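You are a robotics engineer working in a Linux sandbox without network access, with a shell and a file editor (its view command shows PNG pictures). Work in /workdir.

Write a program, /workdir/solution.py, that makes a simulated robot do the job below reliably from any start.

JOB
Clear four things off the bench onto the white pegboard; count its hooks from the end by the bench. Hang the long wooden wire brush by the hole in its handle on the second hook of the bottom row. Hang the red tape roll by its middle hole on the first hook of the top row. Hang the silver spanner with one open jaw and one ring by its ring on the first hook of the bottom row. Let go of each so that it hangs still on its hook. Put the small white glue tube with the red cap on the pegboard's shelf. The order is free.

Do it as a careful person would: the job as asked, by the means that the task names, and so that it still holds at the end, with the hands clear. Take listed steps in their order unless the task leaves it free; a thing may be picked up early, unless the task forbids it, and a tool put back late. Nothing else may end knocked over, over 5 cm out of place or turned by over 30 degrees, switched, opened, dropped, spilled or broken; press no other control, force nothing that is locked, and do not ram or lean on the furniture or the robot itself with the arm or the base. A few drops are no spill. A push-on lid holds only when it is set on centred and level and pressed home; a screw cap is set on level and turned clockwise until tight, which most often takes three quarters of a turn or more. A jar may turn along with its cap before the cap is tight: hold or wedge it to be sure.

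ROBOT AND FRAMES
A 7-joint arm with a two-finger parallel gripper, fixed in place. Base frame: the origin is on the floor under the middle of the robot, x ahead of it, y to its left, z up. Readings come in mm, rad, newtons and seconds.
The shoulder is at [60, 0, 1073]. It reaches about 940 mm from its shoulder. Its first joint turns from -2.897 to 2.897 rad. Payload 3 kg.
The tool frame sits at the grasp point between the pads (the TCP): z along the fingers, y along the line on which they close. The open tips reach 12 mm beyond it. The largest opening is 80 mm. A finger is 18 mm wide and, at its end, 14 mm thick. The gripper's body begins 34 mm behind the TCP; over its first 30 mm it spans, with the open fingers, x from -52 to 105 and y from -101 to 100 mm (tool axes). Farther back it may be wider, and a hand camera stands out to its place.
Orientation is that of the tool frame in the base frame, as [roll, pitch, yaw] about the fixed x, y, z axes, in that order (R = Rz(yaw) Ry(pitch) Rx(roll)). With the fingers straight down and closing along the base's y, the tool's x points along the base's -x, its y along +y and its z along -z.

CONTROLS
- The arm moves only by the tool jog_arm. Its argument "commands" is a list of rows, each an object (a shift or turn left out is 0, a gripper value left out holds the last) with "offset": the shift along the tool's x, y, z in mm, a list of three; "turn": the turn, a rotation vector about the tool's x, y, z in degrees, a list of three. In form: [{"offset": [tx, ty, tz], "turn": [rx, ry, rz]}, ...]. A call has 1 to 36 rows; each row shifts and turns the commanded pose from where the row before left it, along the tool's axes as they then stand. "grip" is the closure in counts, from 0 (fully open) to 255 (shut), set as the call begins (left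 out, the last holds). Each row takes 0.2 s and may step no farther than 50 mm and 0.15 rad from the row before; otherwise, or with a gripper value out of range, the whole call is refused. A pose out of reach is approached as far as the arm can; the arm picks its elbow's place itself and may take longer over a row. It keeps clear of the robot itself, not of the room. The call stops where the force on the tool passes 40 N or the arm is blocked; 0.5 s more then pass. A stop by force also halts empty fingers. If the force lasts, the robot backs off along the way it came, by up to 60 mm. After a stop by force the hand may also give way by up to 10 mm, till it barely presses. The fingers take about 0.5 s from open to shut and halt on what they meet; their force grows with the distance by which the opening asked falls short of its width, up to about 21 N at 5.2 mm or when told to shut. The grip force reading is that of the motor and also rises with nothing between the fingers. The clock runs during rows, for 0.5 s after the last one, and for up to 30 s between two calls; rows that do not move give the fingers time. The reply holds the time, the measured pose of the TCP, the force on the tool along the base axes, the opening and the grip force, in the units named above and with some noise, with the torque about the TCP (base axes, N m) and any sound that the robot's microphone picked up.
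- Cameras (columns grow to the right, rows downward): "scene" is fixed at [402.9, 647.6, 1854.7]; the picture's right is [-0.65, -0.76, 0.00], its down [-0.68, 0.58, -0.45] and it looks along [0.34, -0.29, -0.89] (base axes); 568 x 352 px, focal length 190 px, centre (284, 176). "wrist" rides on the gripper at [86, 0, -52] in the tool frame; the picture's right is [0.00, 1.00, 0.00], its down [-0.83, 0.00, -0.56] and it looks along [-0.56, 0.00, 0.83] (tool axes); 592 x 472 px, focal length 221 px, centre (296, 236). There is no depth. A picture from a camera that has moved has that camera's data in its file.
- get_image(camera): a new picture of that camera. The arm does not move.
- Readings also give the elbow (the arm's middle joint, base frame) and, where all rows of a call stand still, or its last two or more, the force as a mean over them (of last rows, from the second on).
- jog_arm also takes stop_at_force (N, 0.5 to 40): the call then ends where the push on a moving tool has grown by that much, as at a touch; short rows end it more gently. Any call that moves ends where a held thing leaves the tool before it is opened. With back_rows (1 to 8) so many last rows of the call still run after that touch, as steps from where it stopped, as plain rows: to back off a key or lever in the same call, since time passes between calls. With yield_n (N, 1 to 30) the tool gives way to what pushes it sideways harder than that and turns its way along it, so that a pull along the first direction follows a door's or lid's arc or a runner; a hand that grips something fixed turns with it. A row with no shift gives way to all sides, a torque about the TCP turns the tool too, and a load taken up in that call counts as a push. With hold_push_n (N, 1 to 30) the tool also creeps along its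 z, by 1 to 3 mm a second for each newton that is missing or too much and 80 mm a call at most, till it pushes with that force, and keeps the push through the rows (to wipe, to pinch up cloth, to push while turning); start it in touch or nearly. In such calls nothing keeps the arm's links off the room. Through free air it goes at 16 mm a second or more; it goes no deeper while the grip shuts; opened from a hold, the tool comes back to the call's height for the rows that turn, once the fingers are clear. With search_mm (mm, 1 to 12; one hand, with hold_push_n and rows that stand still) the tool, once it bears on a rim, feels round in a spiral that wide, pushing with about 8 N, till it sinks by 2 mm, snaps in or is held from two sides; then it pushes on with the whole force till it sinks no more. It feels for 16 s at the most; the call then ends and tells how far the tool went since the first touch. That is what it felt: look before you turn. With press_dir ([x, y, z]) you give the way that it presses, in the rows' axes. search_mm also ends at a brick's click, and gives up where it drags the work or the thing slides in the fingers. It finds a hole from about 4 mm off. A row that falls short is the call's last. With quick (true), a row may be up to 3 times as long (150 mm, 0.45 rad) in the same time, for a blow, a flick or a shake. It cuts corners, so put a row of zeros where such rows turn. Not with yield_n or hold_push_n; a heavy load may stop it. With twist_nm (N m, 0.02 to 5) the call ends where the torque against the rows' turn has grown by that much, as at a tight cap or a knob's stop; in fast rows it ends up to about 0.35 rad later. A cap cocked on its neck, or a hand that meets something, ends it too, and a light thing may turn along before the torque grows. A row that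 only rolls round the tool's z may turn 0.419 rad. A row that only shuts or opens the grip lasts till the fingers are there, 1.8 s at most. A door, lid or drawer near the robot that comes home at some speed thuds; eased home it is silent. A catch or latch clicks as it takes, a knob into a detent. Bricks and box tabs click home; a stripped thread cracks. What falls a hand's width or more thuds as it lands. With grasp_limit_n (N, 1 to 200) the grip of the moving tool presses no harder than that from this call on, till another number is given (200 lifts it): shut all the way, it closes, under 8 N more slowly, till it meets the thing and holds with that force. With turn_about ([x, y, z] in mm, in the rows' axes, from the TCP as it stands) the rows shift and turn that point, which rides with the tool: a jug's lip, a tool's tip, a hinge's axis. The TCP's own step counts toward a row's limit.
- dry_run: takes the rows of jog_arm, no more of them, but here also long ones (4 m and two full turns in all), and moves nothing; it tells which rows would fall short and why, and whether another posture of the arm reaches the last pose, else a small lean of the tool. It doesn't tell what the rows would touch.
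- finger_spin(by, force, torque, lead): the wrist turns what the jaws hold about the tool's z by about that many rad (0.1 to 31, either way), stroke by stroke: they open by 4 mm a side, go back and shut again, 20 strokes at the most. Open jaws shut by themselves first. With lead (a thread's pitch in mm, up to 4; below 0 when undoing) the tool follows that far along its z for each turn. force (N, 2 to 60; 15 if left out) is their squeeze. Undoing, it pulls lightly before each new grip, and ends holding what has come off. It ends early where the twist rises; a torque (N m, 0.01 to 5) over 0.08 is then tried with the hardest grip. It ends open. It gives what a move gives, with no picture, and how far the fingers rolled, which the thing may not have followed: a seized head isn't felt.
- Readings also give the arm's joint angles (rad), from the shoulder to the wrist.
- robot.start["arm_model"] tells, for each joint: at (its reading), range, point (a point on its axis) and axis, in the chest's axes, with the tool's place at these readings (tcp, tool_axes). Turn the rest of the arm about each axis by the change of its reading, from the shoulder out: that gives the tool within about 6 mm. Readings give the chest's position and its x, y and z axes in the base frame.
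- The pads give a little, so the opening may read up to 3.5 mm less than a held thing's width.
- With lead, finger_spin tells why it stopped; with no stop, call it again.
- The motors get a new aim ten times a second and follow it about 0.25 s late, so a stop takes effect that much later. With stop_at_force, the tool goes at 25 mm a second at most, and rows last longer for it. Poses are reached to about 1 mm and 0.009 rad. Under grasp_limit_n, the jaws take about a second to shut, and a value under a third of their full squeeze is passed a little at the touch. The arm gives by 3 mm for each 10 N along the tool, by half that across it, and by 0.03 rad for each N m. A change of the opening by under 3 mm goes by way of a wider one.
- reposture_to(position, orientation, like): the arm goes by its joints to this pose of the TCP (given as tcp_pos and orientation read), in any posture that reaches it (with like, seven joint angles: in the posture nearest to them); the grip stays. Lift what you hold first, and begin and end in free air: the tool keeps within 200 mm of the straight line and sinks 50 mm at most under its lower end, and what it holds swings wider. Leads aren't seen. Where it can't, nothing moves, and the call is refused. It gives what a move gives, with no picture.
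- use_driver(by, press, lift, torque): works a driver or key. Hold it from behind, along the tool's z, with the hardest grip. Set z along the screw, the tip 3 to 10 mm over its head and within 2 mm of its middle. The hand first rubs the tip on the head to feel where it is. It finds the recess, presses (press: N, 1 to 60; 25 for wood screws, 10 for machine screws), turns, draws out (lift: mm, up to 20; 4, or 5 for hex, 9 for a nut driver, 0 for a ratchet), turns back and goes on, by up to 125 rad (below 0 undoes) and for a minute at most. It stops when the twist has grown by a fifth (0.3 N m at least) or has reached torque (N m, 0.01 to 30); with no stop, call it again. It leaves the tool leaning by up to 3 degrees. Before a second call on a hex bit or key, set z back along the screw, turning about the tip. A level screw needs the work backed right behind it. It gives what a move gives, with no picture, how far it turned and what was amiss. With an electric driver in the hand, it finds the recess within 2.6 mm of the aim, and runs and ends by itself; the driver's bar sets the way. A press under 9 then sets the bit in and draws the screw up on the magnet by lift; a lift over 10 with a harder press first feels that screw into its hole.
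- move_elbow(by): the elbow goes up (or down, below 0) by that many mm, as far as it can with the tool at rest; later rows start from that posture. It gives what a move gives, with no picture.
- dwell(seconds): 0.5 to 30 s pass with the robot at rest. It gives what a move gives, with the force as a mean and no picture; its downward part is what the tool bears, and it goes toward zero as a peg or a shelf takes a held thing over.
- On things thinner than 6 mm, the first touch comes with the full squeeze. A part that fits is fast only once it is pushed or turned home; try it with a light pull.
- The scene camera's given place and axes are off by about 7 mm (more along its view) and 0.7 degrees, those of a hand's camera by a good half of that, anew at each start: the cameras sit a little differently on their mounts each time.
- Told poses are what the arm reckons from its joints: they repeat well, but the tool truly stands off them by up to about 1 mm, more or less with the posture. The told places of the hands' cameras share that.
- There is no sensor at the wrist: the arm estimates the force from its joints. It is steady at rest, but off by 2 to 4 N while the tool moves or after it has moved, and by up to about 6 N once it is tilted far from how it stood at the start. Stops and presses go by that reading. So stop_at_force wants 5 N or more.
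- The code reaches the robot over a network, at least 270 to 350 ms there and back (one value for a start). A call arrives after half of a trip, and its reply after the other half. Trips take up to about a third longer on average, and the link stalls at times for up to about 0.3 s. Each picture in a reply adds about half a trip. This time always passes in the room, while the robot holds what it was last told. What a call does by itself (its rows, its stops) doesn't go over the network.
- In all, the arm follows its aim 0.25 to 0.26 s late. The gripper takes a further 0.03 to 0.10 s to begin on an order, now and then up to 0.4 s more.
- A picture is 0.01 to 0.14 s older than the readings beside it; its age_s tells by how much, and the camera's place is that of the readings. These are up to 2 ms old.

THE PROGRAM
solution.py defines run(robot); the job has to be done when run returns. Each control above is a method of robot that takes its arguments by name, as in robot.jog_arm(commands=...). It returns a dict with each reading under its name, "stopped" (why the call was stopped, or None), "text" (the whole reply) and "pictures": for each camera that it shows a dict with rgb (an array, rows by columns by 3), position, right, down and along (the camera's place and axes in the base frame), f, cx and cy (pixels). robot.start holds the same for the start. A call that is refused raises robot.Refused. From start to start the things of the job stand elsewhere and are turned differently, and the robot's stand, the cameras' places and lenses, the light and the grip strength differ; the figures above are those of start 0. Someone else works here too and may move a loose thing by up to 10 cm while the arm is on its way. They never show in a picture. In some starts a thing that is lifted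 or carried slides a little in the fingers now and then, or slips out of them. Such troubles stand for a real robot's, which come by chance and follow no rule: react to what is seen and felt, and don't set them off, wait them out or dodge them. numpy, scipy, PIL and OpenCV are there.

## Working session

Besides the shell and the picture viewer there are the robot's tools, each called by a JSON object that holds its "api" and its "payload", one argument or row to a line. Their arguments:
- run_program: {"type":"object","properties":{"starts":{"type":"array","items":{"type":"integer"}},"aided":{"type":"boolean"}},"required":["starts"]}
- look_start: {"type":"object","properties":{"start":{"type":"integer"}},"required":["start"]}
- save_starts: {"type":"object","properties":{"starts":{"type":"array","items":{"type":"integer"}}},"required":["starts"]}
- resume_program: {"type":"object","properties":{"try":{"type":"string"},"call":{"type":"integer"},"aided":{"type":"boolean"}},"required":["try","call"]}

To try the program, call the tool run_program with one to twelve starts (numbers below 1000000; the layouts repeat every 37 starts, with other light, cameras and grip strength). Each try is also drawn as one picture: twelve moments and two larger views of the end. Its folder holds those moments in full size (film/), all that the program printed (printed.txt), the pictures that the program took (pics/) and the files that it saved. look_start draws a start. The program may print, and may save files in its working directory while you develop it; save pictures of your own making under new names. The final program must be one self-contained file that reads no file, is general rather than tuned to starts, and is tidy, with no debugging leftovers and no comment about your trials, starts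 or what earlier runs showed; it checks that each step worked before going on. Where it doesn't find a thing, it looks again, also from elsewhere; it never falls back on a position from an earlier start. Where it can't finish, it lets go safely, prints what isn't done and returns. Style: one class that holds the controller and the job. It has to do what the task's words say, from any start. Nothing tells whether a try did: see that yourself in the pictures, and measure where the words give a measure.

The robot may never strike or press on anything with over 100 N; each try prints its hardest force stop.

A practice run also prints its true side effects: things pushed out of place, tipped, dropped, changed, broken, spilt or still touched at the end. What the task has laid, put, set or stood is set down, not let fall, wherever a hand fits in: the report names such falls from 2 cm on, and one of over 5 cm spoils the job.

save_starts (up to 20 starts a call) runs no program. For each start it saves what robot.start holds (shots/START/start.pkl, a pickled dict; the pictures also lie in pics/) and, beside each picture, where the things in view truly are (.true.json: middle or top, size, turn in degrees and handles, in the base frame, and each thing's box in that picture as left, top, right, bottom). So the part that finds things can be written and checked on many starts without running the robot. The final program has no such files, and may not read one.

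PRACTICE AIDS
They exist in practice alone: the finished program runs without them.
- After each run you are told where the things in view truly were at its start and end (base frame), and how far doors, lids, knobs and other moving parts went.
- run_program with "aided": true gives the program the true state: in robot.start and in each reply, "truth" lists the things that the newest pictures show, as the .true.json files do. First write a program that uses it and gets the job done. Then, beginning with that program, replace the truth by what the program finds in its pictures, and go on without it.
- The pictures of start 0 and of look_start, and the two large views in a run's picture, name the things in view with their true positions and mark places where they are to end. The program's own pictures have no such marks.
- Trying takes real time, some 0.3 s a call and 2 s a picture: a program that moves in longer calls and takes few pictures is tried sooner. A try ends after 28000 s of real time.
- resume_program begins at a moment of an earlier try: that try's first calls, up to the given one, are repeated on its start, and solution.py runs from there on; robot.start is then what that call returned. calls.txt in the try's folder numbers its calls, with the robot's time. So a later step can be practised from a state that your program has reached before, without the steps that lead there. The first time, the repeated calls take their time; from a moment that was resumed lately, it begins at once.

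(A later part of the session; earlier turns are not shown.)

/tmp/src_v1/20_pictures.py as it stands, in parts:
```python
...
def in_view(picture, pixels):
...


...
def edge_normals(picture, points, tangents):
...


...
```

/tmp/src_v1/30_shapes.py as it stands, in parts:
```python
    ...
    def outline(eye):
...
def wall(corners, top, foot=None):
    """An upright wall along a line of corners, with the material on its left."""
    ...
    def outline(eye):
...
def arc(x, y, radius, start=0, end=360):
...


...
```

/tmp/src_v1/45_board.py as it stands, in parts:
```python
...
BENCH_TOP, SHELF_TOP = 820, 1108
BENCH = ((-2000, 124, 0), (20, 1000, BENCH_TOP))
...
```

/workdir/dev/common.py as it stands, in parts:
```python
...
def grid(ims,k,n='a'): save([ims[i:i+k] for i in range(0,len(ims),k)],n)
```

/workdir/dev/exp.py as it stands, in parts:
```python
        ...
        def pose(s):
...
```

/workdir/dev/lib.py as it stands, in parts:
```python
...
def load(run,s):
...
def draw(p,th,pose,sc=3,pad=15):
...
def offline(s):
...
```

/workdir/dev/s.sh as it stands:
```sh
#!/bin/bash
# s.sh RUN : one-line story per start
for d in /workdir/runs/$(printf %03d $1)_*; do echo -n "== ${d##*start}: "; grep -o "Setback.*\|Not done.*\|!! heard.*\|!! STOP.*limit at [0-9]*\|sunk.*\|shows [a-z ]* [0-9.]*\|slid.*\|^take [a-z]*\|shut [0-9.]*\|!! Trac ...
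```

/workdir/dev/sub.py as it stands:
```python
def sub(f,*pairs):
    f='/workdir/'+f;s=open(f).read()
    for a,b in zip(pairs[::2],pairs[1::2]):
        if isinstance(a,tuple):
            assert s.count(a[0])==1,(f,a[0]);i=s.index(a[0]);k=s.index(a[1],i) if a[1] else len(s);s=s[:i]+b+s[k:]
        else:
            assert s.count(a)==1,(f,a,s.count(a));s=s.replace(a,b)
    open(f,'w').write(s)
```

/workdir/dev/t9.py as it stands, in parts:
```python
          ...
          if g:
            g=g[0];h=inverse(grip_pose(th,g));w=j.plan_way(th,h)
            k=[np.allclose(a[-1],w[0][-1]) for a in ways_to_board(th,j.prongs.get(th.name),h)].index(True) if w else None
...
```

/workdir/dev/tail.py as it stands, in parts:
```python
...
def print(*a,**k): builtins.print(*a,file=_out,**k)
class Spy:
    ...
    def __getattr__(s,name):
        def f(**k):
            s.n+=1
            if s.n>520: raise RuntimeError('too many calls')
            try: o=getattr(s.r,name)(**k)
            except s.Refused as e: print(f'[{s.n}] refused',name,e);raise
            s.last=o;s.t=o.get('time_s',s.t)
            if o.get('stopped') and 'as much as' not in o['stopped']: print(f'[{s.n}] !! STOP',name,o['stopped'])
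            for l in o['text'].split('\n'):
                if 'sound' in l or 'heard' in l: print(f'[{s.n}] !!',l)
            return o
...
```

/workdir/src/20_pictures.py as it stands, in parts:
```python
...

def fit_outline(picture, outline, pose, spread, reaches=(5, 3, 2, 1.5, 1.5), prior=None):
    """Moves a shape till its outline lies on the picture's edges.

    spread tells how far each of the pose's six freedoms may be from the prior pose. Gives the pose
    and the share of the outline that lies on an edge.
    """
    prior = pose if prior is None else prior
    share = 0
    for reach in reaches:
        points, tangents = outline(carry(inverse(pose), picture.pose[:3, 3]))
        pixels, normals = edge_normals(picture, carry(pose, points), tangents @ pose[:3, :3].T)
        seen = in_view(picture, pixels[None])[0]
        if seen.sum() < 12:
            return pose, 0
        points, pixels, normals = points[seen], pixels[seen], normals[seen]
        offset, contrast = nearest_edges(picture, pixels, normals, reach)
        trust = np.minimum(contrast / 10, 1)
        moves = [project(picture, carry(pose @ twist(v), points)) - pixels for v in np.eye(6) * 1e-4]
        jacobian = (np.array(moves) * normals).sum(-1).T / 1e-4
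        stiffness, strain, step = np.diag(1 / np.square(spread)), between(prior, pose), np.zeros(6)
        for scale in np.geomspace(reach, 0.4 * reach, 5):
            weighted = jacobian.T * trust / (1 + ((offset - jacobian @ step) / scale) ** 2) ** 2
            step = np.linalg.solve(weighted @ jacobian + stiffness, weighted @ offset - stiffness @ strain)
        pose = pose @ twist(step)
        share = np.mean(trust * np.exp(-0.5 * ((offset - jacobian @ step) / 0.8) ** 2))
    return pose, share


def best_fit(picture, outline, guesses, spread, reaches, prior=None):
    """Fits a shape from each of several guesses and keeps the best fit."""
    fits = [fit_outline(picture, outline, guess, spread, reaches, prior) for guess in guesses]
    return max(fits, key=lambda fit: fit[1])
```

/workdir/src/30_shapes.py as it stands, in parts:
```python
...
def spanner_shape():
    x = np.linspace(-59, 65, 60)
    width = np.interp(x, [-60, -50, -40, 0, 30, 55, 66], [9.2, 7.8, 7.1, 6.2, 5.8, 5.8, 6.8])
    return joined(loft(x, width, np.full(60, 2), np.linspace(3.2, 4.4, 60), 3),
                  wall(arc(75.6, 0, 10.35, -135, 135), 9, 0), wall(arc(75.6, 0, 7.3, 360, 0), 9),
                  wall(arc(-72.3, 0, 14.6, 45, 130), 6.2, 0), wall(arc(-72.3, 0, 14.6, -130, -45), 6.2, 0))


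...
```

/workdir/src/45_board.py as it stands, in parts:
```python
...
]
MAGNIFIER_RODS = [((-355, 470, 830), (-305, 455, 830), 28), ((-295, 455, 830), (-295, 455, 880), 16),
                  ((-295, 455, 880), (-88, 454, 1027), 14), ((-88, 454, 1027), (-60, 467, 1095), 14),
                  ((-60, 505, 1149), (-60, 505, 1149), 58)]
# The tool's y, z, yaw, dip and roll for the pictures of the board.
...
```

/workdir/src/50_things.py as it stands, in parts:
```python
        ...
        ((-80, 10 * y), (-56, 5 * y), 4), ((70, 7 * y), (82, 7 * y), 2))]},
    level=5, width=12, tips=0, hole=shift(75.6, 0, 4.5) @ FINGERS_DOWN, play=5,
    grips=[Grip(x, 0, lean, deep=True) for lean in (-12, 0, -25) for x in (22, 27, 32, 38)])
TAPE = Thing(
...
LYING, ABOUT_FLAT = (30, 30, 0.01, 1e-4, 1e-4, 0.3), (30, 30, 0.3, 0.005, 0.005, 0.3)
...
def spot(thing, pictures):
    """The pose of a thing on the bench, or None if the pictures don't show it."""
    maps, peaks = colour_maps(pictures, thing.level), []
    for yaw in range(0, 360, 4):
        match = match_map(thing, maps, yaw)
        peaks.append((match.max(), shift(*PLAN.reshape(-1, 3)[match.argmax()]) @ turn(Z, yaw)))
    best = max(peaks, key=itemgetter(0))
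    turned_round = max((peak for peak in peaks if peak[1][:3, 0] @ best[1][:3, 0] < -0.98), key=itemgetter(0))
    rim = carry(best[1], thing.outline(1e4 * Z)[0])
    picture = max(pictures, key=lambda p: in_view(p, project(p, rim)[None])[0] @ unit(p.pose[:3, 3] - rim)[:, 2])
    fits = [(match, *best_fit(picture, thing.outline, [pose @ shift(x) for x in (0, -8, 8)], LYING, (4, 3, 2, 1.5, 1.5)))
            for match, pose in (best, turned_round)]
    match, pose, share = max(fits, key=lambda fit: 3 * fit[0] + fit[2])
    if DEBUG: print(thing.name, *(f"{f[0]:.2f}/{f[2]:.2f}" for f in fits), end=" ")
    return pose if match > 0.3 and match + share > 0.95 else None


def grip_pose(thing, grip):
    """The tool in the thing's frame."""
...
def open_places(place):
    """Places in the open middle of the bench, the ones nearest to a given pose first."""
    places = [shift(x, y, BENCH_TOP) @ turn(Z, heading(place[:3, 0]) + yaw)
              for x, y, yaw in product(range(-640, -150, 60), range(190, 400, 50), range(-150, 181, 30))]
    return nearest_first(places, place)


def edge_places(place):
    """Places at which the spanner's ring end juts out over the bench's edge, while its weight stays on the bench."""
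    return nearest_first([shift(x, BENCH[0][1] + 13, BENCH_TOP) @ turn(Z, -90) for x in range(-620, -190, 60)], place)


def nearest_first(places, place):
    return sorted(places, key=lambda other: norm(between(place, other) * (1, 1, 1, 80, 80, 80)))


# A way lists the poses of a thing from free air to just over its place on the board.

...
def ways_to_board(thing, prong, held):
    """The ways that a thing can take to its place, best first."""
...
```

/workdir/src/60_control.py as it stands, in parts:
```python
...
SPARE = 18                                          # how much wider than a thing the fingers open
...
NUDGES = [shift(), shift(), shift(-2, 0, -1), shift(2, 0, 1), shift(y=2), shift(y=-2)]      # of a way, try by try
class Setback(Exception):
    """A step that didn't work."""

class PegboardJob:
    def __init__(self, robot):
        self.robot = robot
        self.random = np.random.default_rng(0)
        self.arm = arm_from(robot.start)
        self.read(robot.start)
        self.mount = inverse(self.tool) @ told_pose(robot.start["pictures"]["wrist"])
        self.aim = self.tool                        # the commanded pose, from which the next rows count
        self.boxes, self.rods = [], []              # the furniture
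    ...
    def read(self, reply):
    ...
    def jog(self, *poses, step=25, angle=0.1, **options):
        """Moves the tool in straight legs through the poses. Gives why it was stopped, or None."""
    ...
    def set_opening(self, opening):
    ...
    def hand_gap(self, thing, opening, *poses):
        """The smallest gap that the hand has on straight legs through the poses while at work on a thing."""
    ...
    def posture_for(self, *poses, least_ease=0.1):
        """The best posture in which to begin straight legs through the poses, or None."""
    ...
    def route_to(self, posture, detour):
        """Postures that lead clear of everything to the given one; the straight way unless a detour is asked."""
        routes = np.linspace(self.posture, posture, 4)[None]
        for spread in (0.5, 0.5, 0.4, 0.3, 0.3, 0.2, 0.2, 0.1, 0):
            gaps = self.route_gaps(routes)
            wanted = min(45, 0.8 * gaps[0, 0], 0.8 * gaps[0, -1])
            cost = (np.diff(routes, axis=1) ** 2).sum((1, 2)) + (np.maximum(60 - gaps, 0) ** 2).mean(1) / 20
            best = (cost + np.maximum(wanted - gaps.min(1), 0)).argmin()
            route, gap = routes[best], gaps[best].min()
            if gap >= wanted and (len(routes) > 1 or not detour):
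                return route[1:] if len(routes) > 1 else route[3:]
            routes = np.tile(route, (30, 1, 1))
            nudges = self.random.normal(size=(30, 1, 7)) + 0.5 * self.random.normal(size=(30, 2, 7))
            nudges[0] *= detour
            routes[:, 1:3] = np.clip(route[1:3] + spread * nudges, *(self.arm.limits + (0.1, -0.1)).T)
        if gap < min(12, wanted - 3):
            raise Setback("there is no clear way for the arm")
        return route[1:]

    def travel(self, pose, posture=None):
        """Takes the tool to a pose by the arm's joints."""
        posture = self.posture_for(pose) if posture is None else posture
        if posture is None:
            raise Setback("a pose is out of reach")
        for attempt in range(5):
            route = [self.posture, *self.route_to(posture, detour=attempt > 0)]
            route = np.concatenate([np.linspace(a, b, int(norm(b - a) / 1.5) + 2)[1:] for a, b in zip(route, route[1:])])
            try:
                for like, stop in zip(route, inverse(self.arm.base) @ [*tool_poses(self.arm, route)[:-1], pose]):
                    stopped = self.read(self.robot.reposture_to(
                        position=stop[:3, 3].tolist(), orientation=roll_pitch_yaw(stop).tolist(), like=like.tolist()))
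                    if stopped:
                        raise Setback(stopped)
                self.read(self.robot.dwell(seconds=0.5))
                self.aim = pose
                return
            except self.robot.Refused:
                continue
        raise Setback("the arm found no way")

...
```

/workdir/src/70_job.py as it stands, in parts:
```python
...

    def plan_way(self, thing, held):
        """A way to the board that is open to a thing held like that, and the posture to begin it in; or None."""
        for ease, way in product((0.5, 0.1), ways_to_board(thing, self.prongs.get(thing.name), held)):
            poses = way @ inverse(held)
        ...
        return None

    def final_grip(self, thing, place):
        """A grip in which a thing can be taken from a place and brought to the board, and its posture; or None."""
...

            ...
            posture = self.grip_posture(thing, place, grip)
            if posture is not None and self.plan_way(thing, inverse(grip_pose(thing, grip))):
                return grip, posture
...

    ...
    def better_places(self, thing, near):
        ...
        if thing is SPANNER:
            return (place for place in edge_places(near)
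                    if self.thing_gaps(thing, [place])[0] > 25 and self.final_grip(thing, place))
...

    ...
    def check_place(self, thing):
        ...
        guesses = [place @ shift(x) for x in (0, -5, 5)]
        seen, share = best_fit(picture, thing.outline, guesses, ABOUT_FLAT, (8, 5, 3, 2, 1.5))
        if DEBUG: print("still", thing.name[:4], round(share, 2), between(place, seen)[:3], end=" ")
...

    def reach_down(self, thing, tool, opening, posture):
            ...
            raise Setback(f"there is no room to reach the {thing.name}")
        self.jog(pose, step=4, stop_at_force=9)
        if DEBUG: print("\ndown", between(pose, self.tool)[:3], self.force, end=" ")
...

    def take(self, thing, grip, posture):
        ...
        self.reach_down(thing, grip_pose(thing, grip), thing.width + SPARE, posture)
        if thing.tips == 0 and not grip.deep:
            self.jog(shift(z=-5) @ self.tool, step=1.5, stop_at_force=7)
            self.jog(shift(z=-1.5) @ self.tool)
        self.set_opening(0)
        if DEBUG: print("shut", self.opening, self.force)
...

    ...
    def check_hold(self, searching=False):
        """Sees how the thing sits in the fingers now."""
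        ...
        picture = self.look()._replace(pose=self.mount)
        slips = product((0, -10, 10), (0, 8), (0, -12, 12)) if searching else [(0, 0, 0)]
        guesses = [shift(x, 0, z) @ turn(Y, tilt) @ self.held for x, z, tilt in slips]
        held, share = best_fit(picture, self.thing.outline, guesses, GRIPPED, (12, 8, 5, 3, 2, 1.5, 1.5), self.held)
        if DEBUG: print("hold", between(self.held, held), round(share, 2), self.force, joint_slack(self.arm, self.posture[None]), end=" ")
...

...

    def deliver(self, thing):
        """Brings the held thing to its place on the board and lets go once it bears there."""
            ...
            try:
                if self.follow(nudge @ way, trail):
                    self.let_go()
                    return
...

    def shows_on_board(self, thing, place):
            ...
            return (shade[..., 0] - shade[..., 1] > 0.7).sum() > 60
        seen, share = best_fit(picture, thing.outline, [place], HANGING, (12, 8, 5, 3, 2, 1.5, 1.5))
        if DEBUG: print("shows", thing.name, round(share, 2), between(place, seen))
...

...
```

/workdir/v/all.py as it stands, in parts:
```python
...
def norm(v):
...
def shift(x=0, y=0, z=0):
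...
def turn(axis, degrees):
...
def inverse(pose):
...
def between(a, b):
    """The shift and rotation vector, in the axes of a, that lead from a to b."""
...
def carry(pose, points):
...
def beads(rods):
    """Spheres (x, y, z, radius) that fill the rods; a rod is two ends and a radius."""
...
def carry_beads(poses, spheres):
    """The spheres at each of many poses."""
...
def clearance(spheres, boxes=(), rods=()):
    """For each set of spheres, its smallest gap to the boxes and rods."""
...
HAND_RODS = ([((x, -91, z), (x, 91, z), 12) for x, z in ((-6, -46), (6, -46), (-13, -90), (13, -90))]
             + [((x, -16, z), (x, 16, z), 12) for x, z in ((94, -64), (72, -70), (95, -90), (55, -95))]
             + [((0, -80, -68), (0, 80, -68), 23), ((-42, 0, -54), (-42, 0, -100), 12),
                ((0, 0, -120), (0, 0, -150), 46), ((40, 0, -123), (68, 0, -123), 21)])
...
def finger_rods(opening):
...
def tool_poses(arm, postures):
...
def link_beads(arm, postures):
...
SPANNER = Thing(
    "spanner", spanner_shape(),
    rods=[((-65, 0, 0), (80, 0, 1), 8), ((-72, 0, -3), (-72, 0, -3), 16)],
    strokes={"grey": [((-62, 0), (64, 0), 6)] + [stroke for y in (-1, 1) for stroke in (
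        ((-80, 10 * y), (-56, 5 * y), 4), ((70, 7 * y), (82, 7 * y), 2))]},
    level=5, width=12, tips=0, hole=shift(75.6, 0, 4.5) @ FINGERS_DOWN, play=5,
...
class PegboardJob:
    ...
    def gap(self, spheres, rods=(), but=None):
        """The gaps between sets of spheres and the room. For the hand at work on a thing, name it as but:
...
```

```bash
cd /workdir && python - <<'E'
exec(open('dev/sub.py').read())
sub('src/20_pictures.py',
'def fit_outline(picture, outline, pose, spread, reaches=(5, 3, 2, 1.5, 1.5), prior=None):','''def outline_in_view(picture, outline, pose):
    """The points of a shape's outline that a picture can show, their pixels and the normals there."""
    points, tangents = outline(carry(inverse(pose), picture.pose[:3, 3]))
    pixels, normals = edge_normals(picture, carry(pose, points), tangents @ pose[:3, :3].T)
    seen = in_view(picture, pixels[None])[0]
    return points[seen], pixels[seen], normals[seen]


def fit_outline(picture, outline, pose, prior, spread, reaches):''',
'''    prior = pose if prior is None else prior
    share = 0
''','''    share, expected = 0, len(outline_in_view(picture, outline, prior)[0])
''',
('''        points, tangents = outline(carry(inverse(pose), picture.pose[:3, 3]))
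        pixels''','''        offset, contrast ='''),'''        points, pixels, normals = outline_in_view(picture, outline, pose)
        if len(points) < 12:
            return pose, 0
''',
'share = np.mean(trust * np.exp(-0.5 * ((offset - jacobian @ step) / 0.8) ** 2))','share = trust @ np.exp(-0.5 * ((offset - jacobian @ step) / 0.8) ** 2) / max(len(points), expected)',
('def best_fit',None),'''def best_fit(picture, outline, guesses, spread):
    """Fits a shape from each of several guesses, of which the first is the likeliest, and keeps the best fit."""
    return max((fit_outline(picture, outline, guess, guesses[0], spread, reaches)
                for guess, reaches in product(guesses, ((10, 6, 4, 3, 2, 1.5), (3, 2, 1.5, 1.5)))), key=itemgetter(1))
''')
sub('src/30_shapes.py','''wall(arc(75.6, 0, 10.35, -135, 135), 9, 0), wall(arc(75.6, 0, 7.3, 360, 0), 9),
''','''wall(arc(75.6, 0, 10.1, -135, 135), 8.1, 1.1), wall(arc(75.6, 0, 9.4), 8.8),
                  wall(arc(75.6, 0, 6.8, 360, 0), 8.8),
''')
sub('src/45_board.py','''((-295, 455, 830), (-295, 455, 880), 16),
                  ((-295, 455, 880), (-88, 454, 1027), 14), ((-88, 454, 1027), (-60, 467, 1095), 14),
                  ((-60, 505, 1149), (-60, 505, 1149), 58)]''','''((-295, 455, 830), (-295, 455, 880), 24),
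                  ((-295, 455, 880), (-88, 454, 1027), 34), ((-88, 454, 1027), (-60, 467, 1095), 34),
                  ((-60, 505, 1149), (-60, 505, 1149), 70)]''')
sub('src/50_things.py','LYING, (4, 3, 2, 1.5, 1.5)))','LYING))',
'tips=0, hole','tips=0.8, hole',
'for lean in (-12, 0, -25) for x in (22, 27, 32, 38)','for lean in (0, 10) for x in (22, 27, 32, 38)',
('def edge_places','# A way lists'),'''# Places at which the spanner's ring end juts out over the bench's edge, while its weight stays on the bench.
EDGE_PLACES = [shift(x, BENCH[0][1] + 13, BENCH_TOP) @ turn(Z, -90) for x in range(-200, -600, -60)]


''',
'    return nearest_first(places, place)','    return sorted(places, key=lambda other: norm(between(place, other) * (1, 1, 1, 80, 80, 80)))')
sub('src/70_job.py',
'edge_places(near)','EDGE_PLACES',
'guesses, ABOUT_FLAT, (8, 5, 3, 2, 1.5))','guesses, ABOUT_FLAT)',
'GRIPPED, (12, 8, 5, 3, 2, 1.5, 1.5), self.held)','GRIPPED)',
'HANGING, (12, 8, 5, 3, 2, 1.5, 1.5))','HANGING)',
'product((0, -10, 10), (0, 8), (0, -12, 12))','product((0, -4, -10, 8), (0, 6), (0, -12, 12))',
'self.jog(pose, step=4, stop_at_force=9)','self.jog(*(shift(z=z) @ pose for z in (4, 2.5, 1, 0)), step=4, stop_at_force=9)',
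('        if thing.tips == 0 and','        self.set_opening(0)'),'',
('    def plan_way(','    def final_grip'),'''    def open_ways(self, thing, held):
        """The ways to the board that are open to a thing held like that, each with the posture to begin it in."""
        for ease, way in product((0.5, 0.1), ways_to_board(thing, self.prongs.get(thing.name), held)):
            poses = way @ inverse(held)
            if self.hand_gap(thing, thing.width + SPARE, *poses) > 2:
                posture = self.posture_for(*poses, shift(z=-thing.play) @ poses[-1], least_ease=ease)
                if posture is not None:
                    yield way, posture

''',
'and self.plan_way(thing, inverse(grip_pose(thing, grip))):','and any(self.open_ways(thing, inverse(grip_pose(thing, grip)))):',
('    def deliver(','            try:\n                if self.follow'),'''    def approach(self, thing):
        """Carries the held thing to the beginning of a way to its place, and gives that way."""
        for way, posture in islice(self.open_ways(thing, self.held), 4):
            with suppress(NoWay):
                self.travel(way[0] @ inverse(self.held), posture)
                self.check_hold(searching=True)
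                return way
        raise Setback(f"the arm found no way to the board with the {thing.name}")

    def deliver(self, thing):
        """Brings the held thing to its place on the board and lets go once it bears there."""
        for nudge in NUDGES:
            way, trail = self.approach(thing), []
''')
sub('src/60_control.py','''class PegboardJob:''','''class NoWay(Setback):
    """A move that the arm can't make."""


class PegboardJob:''',
'raise Setback("there is no clear way','raise NoWay("there is no clear way','raise Setback("a pose is out','raise NoWay("a pose is out','raise Setback("the arm found no way")','raise NoWay("the arm found no way")','for attempt in range(5):','for attempt in range(4):')
sub('dev/tail.py',"refused',name,e);raise","refused',name,np.array(s.last.get('joint angles')),np.array(k.get('like')));raise")
sub('dev/t9.py','w=j.plan_way(th,h)','w=next(j.open_ways(th,h),None)')
E
python dev/t9.py '(5,7,26)' && dev/mk.sh dev/tail.py
```

```text
 5 |   9   0 -15 w1 |   0   0   0 w0 | -33   0   0 w0 | RAKE None 3
 7 |   9   0 -15 w1 | SLIDE [  0.   0. -28.   0.] [-220.  340.] 8 |   0   0   0 w0 | -33   0   0 w1 | SLIDE [-44.   0.  35.   0.] [-200.  137.] 40 |  27   0   0 w0 11
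26 |   9   0 -15 w1 | RAKE None | -33   0   0 w0 | SLIDE [-8.  0.  0.  0.] [-200.  137.] 46 |  27   0   0 w0 5
```

{"api": "run_program", "payload": {
  "starts": [7,8,10,23,26,27],
  "aided": true
}}

```text
start 7: the program ran to its end; ended at 490 s after 284 calls; force stops 0; side effects: none; picture: runs/020_start7/film.png
truly, at the start (base frame, mm): wire brush middle [1.0, 557.0, 840.0], turned 98.0 degrees; bottom second pegboard hook top [559.0, -36.0, 1303.0], turned -90.0 degrees; insulating tape roll middle [377.0, 676.0, 829.0], turned 68.0 degrees; top left pegboard hook top [553.0, 218.0, 1507.0], turned -90.0 degrees; spanner middle [548.0, 688.0, 824.0], turned -126.0 degrees; bottom left pegboard hook top [576.0, 218.0, 1302.0], turned -90.0 degrees; glue tube middle [124.0, 609.0, 826.0], turned 65.0 degrees; pegboard shelf top [560.0, -150.0, 1108.0], turned -90.0 degrees
truly, at the end (base frame, mm): wire brush middle [511.0, -42.0, 1181.0], turned -170.0 degrees; bottom second pegboard hook top [559.0, -36.0, 1303.0], turned -90.0 degrees; insulating tape roll middle [544.0, 218.0, 1489.0], turned -111.0 degrees; top left pegboard hook top [553.0, 218.0, 1507.0], turned -90.0 degrees; spanner middle [576.0, 207.0, 1220.0], turned -168.0 degrees; bottom left pegboard hook top [576.0, 218.0, 1302.0], turned -90.0 degrees; glue tube middle [556.0, -156.0, 1114.0], turned -180.0 degrees; pegboard shelf top [560.0, -150.0, 1108.0], turned -90.0 degrees
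truly, parts that move: magnifier lens turns from 0 (shut) to 55 (open) degrees: 0 at the start, 0 to 0 on the way, 0 at the end

start 8: the program ran to its end; ended at 320 s after 171 calls; force stops 0; side effects: none; picture: runs/020_start8/film.png
truly, at the start (base frame, mm): wire brush middle [34.0, 648.0, 840.0], turned -65.0 degrees; bottom second pegboard hook top [559.0, 64.0, 1303.0], turned -90.0 degrees; insulating tape roll middle [361.0, 637.0, 829.0], turned 168.0 degrees; top left pegboard hook top [553.0, 318.0, 1507.0], turned -90.0 degrees; spanner middle [507.0, 596.0, 824.0], turned 58.0 degrees; bottom left pegboard hook top [576.0, 318.0, 1302.0], turned -90.0 degrees; glue tube middle [222.0, 695.0, 826.0], turned -161.0 degrees; pegboard shelf top [560.0, -50.0, 1108.0], turned -90.0 degrees
truly, at the end (base frame, mm): wire brush middle [511.0, 64.0, 1181.0], turned 180.0 degrees; bottom second pegboard hook top [559.0, 64.0, 1303.0], turned -90.0 degrees; insulating tape roll middle [546.0, 319.0, 1489.0], turned 95.0 degrees; top left pegboard hook top [553.0, 318.0, 1507.0], turned -90.0 degrees; spanner middle [507.0, 596.0, 824.0], turned 58.0 degrees; bottom left pegboard hook top [576.0, 318.0, 1302.0], turned -90.0 degrees; glue tube middle [559.0, -56.0, 1114.0], turned -180.0 degrees; pegboard shelf top [560.0, -50.0, 1108.0], turned -90.0 degrees
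truly, parts that move: magnifier lens turns from 0 (shut) to 55 (open) degrees: 0 at the start, 0 to 0 on the way, 0 at the end

start 10: the program ran to its end; ended at 5 s after 3 calls; force stops 0; side effects: none; picture: runs/020_start10/film.png
truly, at the start (base frame, mm): wire brush middle [363.0, 415.0, 840.0], turned 35.0 degrees; bottom second pegboard hook top [370.0, -421.0, 1303.0], turned -135.0 degrees; insulating tape roll middle [750.0, 180.0, 829.0], turned -141.0 degrees; top left pegboard hook top [545.0, -236.0, 1507.0], turned -135.0 degrees; spanner middle [646.0, 115.0, 824.0], turned -9.0 degrees; bottom left pegboard hook top [562.0, -253.0, 1302.0], turned -135.0 degrees; glue tube middle [477.0, 188.0, 826.0], turned -179.0 degrees; pegboard shelf top [290.0, -502.0, 1108.0], turned -135.0 degrees
truly, at the end (base frame, mm): wire brush middle [363.0, 415.0, 840.0], turned 35.0 degrees; bottom second pegboard hook top [370.0, -421.0, 1303.0], turned -135.0 degrees; insulating tape roll middle [750.0, 180.0, 829.0], turned -141.0 degrees; top left pegboard hook top [545.0, -236.0, 1507.0], turned -135.0 degrees; spanner middle [646.0, 115.0, 824.0], turned -9.0 degrees; bottom left pegboard hook top [562.0, -253.0, 1302.0], turned -135.0 degrees; glue tube middle [477.0, 188.0, 826.0], turned -179.0 degrees; pegboard shelf top [290.0, -502.0, 1108.0], turned -135.0 degrees

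start 23: the program ran to its end; ended at 4 s after 3 calls; force stops 0; side effects: none; picture: runs/020_start23/film.png
truly, at the start (base frame, mm): wire brush middle [188.0, 522.0, 840.0], turned 40.0 degrees; bottom second pegboard hook top [759.0, -136.0, 1303.0], turned -90.0 degrees; insulating tape roll middle [488.0, 555.0, 829.0], turned 9.0 degrees; top left pegboard hook top [753.0, 118.0, 1507.0], turned -90.0 degrees; spanner middle [726.0, 506.0, 824.0], turned 163.0 degrees; bottom left pegboard hook top [776.0, 118.0, 1302.0], turned -90.0 degrees; glue tube middle [374.0, 511.0, 826.0], turned 40.0 degrees; pegboard shelf top [760.0, -250.0, 1108.0], turned -90.0 degrees
truly, at the end (base frame, mm): wire brush middle [188.0, 522.0, 840.0], turned 40.0 degrees; bottom second pegboard hook top [759.0, -136.0, 1303.0], turned -90.0 degrees; insulating tape roll middle [488.0, 555.0, 829.0], turned 9.0 degrees; top left pegboard hook top [753.0, 118.0, 1507.0], turned -90.0 degrees; spanner middle [726.0, 506.0, 824.0], turned 163.0 degrees; bottom left pegboard hook top [776.0, 118.0, 1302.0], turned -90.0 degrees; glue tube middle [374.0, 511.0, 826.0], turned 40.0 degrees; pegboard shelf top [760.0, -250.0, 1108.0], turned -90.0 degrees

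start 26: the program ran to its end; ended at 242 s after 137 calls; force stops 0; side effects: none; picture: runs/020_start26/film.png
truly, at the start (base frame, mm): wire brush middle [33.0, 428.0, 840.0], turned 28.0 degrees; bottom second pegboard hook top [509.0, -86.0, 1303.0], turned -90.0 degrees; insulating tape roll middle [388.0, 644.0, 829.0], turned -3.0 degrees; top left pegboard hook top [503.0, 168.0, 1507.0], turned -90.0 degrees; spanner middle [460.0, 528.0, 824.0], turned -80.0 degrees; bottom left pegboard hook top [526.0, 168.0, 1302.0], turned -90.0 degrees; glue tube middle [239.0, 388.0, 826.0], turned 160.0 degrees; pegboard shelf top [510.0, -200.0, 1108.0], turned -90.0 degrees
truly, at the end (base frame, mm): wire brush middle [461.0, -85.0, 1181.0], turned 180.0 degrees; bottom second pegboard hook top [509.0, -86.0, 1303.0], turned -90.0 degrees; insulating tape roll middle [388.0, 644.0, 829.0], turned -3.0 degrees; top left pegboard hook top [503.0, 168.0, 1507.0], turned -90.0 degrees; spanner middle [460.0, 528.0, 824.0], turned -80.0 degrees; bottom left pegboard hook top [526.0, 168.0, 1302.0], turned -90.0 degrees; glue tube middle [508.0, -206.0, 1114.0], turned -180.0 degrees; pegboard shelf top [510.0, -200.0, 1108.0], turned -90.0 degrees

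start 27: the program ran to its end; ended at 465 s after 270 calls; force stops 0; side effects: none; picture: runs/020_start27/film.png
truly, at the start (base frame, mm): wire brush middle [442.0, 284.0, 840.0], turned -110.0 degrees; bottom second pegboard hook top [476.0, -597.0, 1303.0], turned -135.0 degrees; insulating tape roll middle [808.0, 70.0, 829.0], turned 160.0 degrees; top left pegboard hook top [651.0, -413.0, 1507.0], turned -135.0 degrees; spanner middle [808.0, -144.0, 824.0], turned 10.0 degrees; bottom left pegboard hook top [668.0, -430.0, 1302.0], turned -135.0 degrees; glue tube middle [648.0, 177.0, 826.0], turned 49.0 degrees; pegboard shelf top [396.0, -679.0, 1108.0], turned -135.0 degrees
truly, at the end (base frame, mm): wire brush middle [442.0, -563.0, 1181.0], turned 135.0 degrees; bottom second pegboard hook top [476.0, -597.0, 1303.0], turned -135.0 degrees; insulating tape roll middle [646.0, -408.0, 1489.0], turned -126.0 degrees; top left pegboard hook top [651.0, -413.0, 1507.0], turned -135.0 degrees; spanner middle [675.0, -422.0, 1220.0], turned 150.0 degrees; bottom left pegboard hook top [668.0, -430.0, 1302.0], turned -135.0 degrees; glue tube middle [399.0, -690.0, 1114.0], turned 136.0 degrees; pegboard shelf top [396.0, -679.0, 1108.0], turned -135.0 degrees
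truly, parts that move: magnifier lens turns from 0 (shut) to 55 (open) degrees: 0 at the start, 0 to 0 on the way, 0 at the end
```

```bash
cd /workdir; dev/s.sh 20; grep -h -o "refused.*" runs/020*/out.txt | head -20
```

```text
== 10: ValueError: max() iterable argument is empty|
== 23: ValueError: max() iterable argument is empty|
== 26: glue|shut 17.9|sunk 0.07|wire|shut 29.6|sunk -0.90|ok 0.93|ValueError: max() iterable argument is empty|
== 27: glue|shut 17.9|sunk -3.82|tape|shut 54.1|sunk 1.15|ok 0.75|wire|shut 29.6|sunk -0.05|ok 0.95|spanner|shut 13.1|slid 0.0|spanner|shut 13.1|slid 13.1|spanner|shut 12.3|sunk -4.04|ok 0.76|
== 7: glue|shut 17.8|sunk 0.16|wire|shut 29.6|sunk -0.17|ok 0.78|tape|shut 54.4|slid 54.4|tape|shut 54.0|sunk 0.79|ok 0.68|spanner|shut 14.4|slid 14.4|spanner|shut 12.2|sunk -3.24|ok 0.74|
== 8: glue|shut 17.9|sunk 0.07|tape|shut 53.6|sunk -0.19|ok 0.68|wire|shut 29.4|sunk -0.17|ok 0.97|ValueError: max() iterable argument is empty|
refused reposture_to None [ 0.29 -1.63 -1.13  2.05  0.29  0.71  0.61]
refused reposture_to [ 0.35 -1.17 -0.25  1.24  0.01  1.93 -0.05] [ 0.43 -1.63 -0.06  1.43 -0.53  1.87  0.86]
refused reposture_to [ 0.58 -1.13  0.14  2.59 -0.31  1.34 -1.55] [ 0.61 -1.6  -0.33  2.6  -0.58  1.66 -2.79]
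refused reposture_to [ 0.31 -1.3  -0.3   2.1  -0.14  0.91 -1.94] [ 0.25 -1.63 -0.15  1.62 -0.3   1.25 -2.18]
refused reposture_to None [ 0.57 -1.35 -0.31  2.29 -2.21  0.42 -1.26]
refused reposture_to [-0.21 -1.16 -0.18  2.28  0.56  1.27 -0.81] [ 0.38 -1.63 -0.12  2.43 -0.16  1.22  0.14]
refused reposture_to [-0.65  0.22  0.07  2.94 -0.16  0.35  1.35] [-1.63  0.59 -0.24  2.94  0.27 -0.26  1.44]
refused reposture_to [-1.25 -1.13  0.2   2.68  0.3   0.48  1.9 ] [-1.13 -1.53  0.58  2.27  0.94  0.88  1.34]
refused reposture_to [-1.56 -1.05  0.09  2.11 -0.21  1.07  0.61] [-1.36 -1.29  0.34  2.19  0.38  0.97  0.97]
refused reposture_to [-1.41 -0.64  0.61  2.69 -0.2   0.94  1.32] [-1.62 -1.46  0.34  2.41  0.48  0.79  1.65]
refused reposture_to None [ 0.44 -1.39  0.13  2.39 -1.37  1.17 -1.85]
refused reposture_to None [ 0.89 -1.43 -0.16  2.41 -1.48  0.06 -1.24]
refused reposture_to [-0.17 -1.16 -0.18  2.28  0.53  1.23 -0.77] [ 0.39 -1.63 -0.12  2.43 -0.17  1.2   0.15]
refused reposture_to None [ 0.77 -1.58 -0.06  2.74 -2.57  1.11 -1.54]
```

```bash
cd /workdir; tail -n 8 runs/020_start{10,8}/out.txt | cut -c1-160; tail -n 15 runs/020_start27/out.txt | sed 's/  */ /g' | cut -c1-150;  tail -n 5 runs/020_start7/out.txt | sed 's/  */ /g' | cut -c1-150; grep -B6 "sunk wire" runs/020_start{8,27}/out.txt -h | sed 's/  */ /g' | cut -c1-150
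```

```text
==> runs/020_start10/out.txt <==
  File "solution.py", line 937, in measure_board
    placing, error, misfit = calibrate(pictures, placing)
                             ~~~~~~~~~^^^^^^^^^^^^^^^^^^^
  File "solution.py", line 512, in calibrate
    values[1] -= PITCH * max(cells[:, 0].max(initial=-99) for _, cells in matches)
                         ~~~^^^^^^^^^^^^^^^^^^^^^^^^^^^^^^^^^^^^^^^^^^^^^^^^^^^^^^
ValueError: max() iterable argument is empty


==> runs/020_start8/out.txt <==
    ~~~~~~~~~~~^^^^^^^^^^^^^^^^^^
  File "solution.py", line 959, in survey
    found = {thing.name: spot(thing, pictures) for thing in things if thing.name not in self.lying}
                         ~~~~^^^^^^^^^^^^^^^^^
  File "solution.py", line 679, in spot
    picture = max(pictures, key=lambda p: in_view(p, project(p, rim)[None])[0] @ unit(p.pose[:3, 3] - rim)[:, 2])
ValueError: max() iterable argument is empty

down [-0.06 -0.33 -0.2 ] [-0.28 1.27 0.1 ] shut 12.3 [-0.35 1.34 0.3 ]
<63@240> hold [-0.56 0.05 -5.05 0.01 -0.13 0.01] 0.78 [-0.43 2.55 -1.8 ] [0.71] <64@242> hold [ 0.14 -0. -0.24 -0. -0. 0. ] 0.83 [-1.84 2.97 0.4 ] [0.
<65@244> hold [ 0. -0.01 0.01 -0. 0. -0. ] 0.83 [-0.35 2.62 -1.1 ] [0.87] lag [ 0.55 -0.12 0.22]
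<66@246> hold [ 0.02 -0. 0.01 0. -0. 0. ] 0.84 [ 0.14 2.26 -1.2 ] [0.88] lag [ 0.16 -0.26 0.16]
<67@248> hold [-0.04 -0. 0.01 0. 0. 0. ] 0.83 [-0. 2.55 -0.9 ] [0.89] lag [-0.01 -0.33 0.1 ]
<68@250> hold [-0.15 -0. 0.1 -0. 0. 0. ] 0.8 [ 1.2 1.34 -1.1 ] [0.91] lag [ 0.66 -0.04 -0.3 ]
<69@252> hold [-0.13 0. 0.71 0. 0.01 0. ] 0.74 [-1.2 0.92 -1.2 ] [0.92] lag [ 0.23 -0.31 -0.01]
<70@254> hold [ 0.1 -0. -0.14 0. -0. -0. ] 0.75 [-1.13 1.56 -1.1 ] [0.92] lag [-0.16 -0.24 0.7 ]
<71@256> hold [ 0.12 -0. -0.29 -0. -0.01 -0. ] 0.75 [-0.78 2.19 -0.6 ] [0.92] lag [-0.44 -0.25 0.98]
<72@258> hold [-0.23 0. 0.25 0. 0. 0. ] 0.81 [-0.78 3.46 0.1 ] [1.01] lag [-0.37 0.2 0.44]
<73@260> hold [ 0.29 -0.01 -0.85 -0. -0.01 -0. ] 0.8 [-1.2 2.33 -1.5 ] [0.89] lag [-0.14 -0.15 0.84]
<74@262> hold [ 0.09 0. -0.29 0. -0. 0. ] 0.8 [-0.43 3.11 0.1 ] [0.76] lag [ 0.14 -0.46 0.2 ]
<75@264> hold [ 0. 0. 0.23 -0. 0. 0. ] 0.79 [ 0.56 2.4 -1.5 ] [0.78] lag [ 0.16 -0.99 0.29]
<76@266> hold [-0.03 -0. 0.1 -0. 0. 0. ] 0.8 [ 0.78 2.76 -0.1 ] [0.79] sunk spanner -4.04456497541147
<77@269> shows spanner 0.76 [ 4.22 0.79 2.36 0.1 -0.08 0.01]
<72@274> hold [-0.04 0.22 0.04 0. 0. -0. ] 0.76 [-1.6 -1.3 1.2] [0.64] lag [-0.12 -0.35 0.08]
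<73@276> hold [ 0. 0.04 0.24 -0.01 0. -0. ] 0.79 [-1.2 -0.2 -1.2] [0.66] lag [ 0.68 -0.46 -0.19]
<74@278> hold [ 0.08 0.01 -0.65 0. -0.01 0. ] 0.72 [-1.2 -0.3 -0.6] [0.65] lag [ 0.38 -0.43 -0.52]
<75@280> hold [-0.05 -0.01 -0.14 -0. -0. -0. ] 0.69 [-1.1 -0.4 -0.1] [0.65] sunk spanner -3.2466295949063353
<76@283> shows spanner 0.74 [ 2.78 0.42 0.51 0.1 -0.05 0. ]
<40@155> hold [ 0.18 0.04 -0.54 0. -0.01 -0. ] 0.89 [-0.2 -1.7 0.8] [0.36] lag [-0.12 0.58 0.52]
<41@157> hold [-0.43 -0.02 0.3 -0. 0.01 0. ] 0.94 [2.2 0. 2. ] [0.25] lag [ 0.25 0.84 -0.11]
<42@159> hold [-0.4 -0.03 -0.43 -0. -0. 0. ] 0.93 [3.6 0.2 2.2] [0.2] lag [ 0.89 0.99 -0.54]
<43@161> hold [-0.36 -0.05 -0.69 -0. 0. -0. ] 0.89 [-1. -1.2 -0.7] [0.21] lag [ 0.52 0.4 -0.55]
<44@163> hold [-0.1 0.02 -0.29 -0. -0. -0. ] 0.9 [-2.5 -3.6 -3.5] [0.23] lag [-0.26 -0.27 -0.28]
<45@165> hold [-0.08 -0.02 0. -0. -0. 0. ] 0.9 [-1.2 -2.4 -3.3] [0.24] lag [-1.45 -0.01 -0.16]
<46@167> hold [ 0.08 0.01 -0. -0. -0. -0. ] 0.89 [ 2.7 -1.4 0.9] [0.24] sunk wire brush -0.17750176685582542
--
<40@156> hold [ 0.12 0.01 -0.07 0. -0. -0. ] 0.89 [-0. 0.14 0.5 ] [0.81] lag [-0.38 0.03 0.33]
<41@158> hold [-0.11 0.01 -0.09 -0. 0. -0. ] 0.95 [0.14 1.41 0.9 ] [0.81] lag [-0.19 0.23 0.12]
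<42@160> hold [-0.07 0.01 -0.18 0. -0. 0. ] 0.92 [2.55 0.57 2.6 ] [0.85] lag [0.54 0.08 0.02]
<43@162> hold [-0.43 -0.01 -0.37 0. 0.01 0. ] 0.94 [ 1.84 1.27 -1.2 ] [0.86] lag [ 0.81 0.16 -0.91]
<44@164> hold [-0.14 0.01 -0.11 0. 0. 0. ] 0.94 [ 0.78 1.49 -3.9 ] [0.69] lag [ 0.09 0.02 -0.43]
<45@166> hold [-0.03 0.01 -0.01 0. -0. 0. ] 0.94 [ 1.2 2.33 -4.4 ] [0.68] lag [-1.22 -0.31 -0.02]
<46@168> hold [ 0.03 0.01 -0.01 0. 0. -0. ] 0.94 [ 1.48 2.19 -1.5 ] [0.68] sunk wire brush -0.05628404198513581
```

```bash
cd /workdir; python - <<'E'
exec(open('/workdir/dev/lib.py').read())
for s in (10,23,8,26):
    L=load(20,s);j=offline(s);j.lying={};j.placed=L['placed'];o=L['log'][-1];q=o['q'][None];j.opening=o['opening']
    links=link_beads(j.arm,q);hand=carry_beads(tool_poses(j.arm,q),beads(HAND_RODS+finger_rods(j.opening)))
    g=j.gap(links[0][:,None]);sh=carry(j.arm.base,j.arm.points[1])
    print(s,q[0],'links',g.min().round(),carry(inverse(j.arm.base),links[0,g.argmin(),:3]).round(),'hand',j.gap(hand).round(),'trunk',clearance(hand,rods=[(sh-300*Z,sh,100)]).round(),'upper',(norm(hand[:,:,None,:3]-links[:,None,:3,:3])-hand[...,3:]-60).min().round(),'base err',between(j.arm.base,L['base']))
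ims=[]
for s,ks in ((27,(63,66,75,76)),(7,(62,65,74,75))):
    L=load(20,s)
    for k in ks:
        o=L['log'][k];o2=L['log'][k+1];p=L['pic'](k)
        t=[x for x in o['truth'] if x['name']=='spanner'][0];T=L['base']@o['tool']
        print(s,k,'true',carry(inverse(o['tool']),t['centre']),'prior',carry(o['held'],(0,0,4)),'fit',carry(o2['held'],(0,0,4)),'hole',(T@o2['held']@SPANNER.hole)[:3,3],'true room',carry(L['base'],t['centre']))
        ims.append(draw(p,SPANNER,T@o2['held'],2,45))
grid(ims,4)
E
```

```text
10 [-0.27 -1.    0.    2.1   0.    1.16  0.  ] links -17.0 [-138.  116. 1313.] hand [188.] trunk [322.] upper 363.0 base err [-1.52 -7.68  0.    0.    0.    0.01]
23 [-0.26 -1.   -0.    2.11 -0.01  1.16  0.01] links -15.0 [-140.  114. 1312.] hand [321.] trunk [321.] upper 363.0 base err [-0.99 -3.27  0.    0.    0.   -0.  ]
8 [-0.27 -1.17  0.15  2.88 -2.26 -0.31 -0.8 ] links -35.0 [-175.  140. 1262.] hand [97.] trunk [87.] upper 189.0 base err [ 0.13 -0.65  0.    0.    0.    0.  ]
26 [-0.5  -1.05 -0.52  2.92 -2.23 -0.58 -1.6 ] links -17.0 [-132.  117. 1317.] hand [96.] trunk [62.] upper 160.0 base err [ 0.38 -0.24  0.    0.    0.   -0.  ]
27 63 true [-30.75   1.29   7.39] prior [-27.    0.   -1.8] fit [-28.08  -0.     3.29] hole [-142.45  -64.9  1342.17] true room [-186.92  -66.39 1277.  ]
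27 66 true [-30.67   1.01   7.53] prior [-27.92  -0.01   3.5 ] fit [-27.9    0.     3.48] hole [ -61.75  -65.36 1327.55] true room [-114.79  -66.37 1269.  ]
27 75 true [-31.25   1.15   7.33] prior [-27.82   0.02   3.97] fit [-27.83   0.02   3.74] hole [ -33.95  -66.09 1300.54] true room [ -36.3   -67.05 1221.  ]
27 76 true [-31.09   1.48   7.09] prior [-27.83   0.02   3.74] fit [-27.88   0.03   3.65] hole [ -34.42  -64.99 1299.31] true room [ -37.01  -66.34 1220.  ]
7 62 true [-34.36   0.65  -0.84] prior [-32.   0.  -2.] fit [-30.93   0.28  -4.64] hole [-138.5   -87.02 1341.93] true room [-192.34  -87.54 1284.  ]
7 65 true [-34.72   1.2   -0.51] prior [-31.14   0.41  -5.63] fit [-31.14   0.44  -5.89] hole [ -62.24  -86.35 1327.65] true room [-114.34  -87.41 1268.  ]
7 74 true [-34.22   0.32  -0.15] prior [-31.15   0.17  -5.82] fit [-31.12   0.17  -5.16] hole [ -34.23  -87.23 1299.76] true room [ -33.34  -87.27 1221.  ]
7 75 true [-34.02   0.1   -0.09] prior [-31.12   0.17  -5.16] fit [-31.18   0.17  -5.02] hole [ -34.24  -87.42 1298.5 ] true room [ -33.34  -87.27 1220.  ]
```

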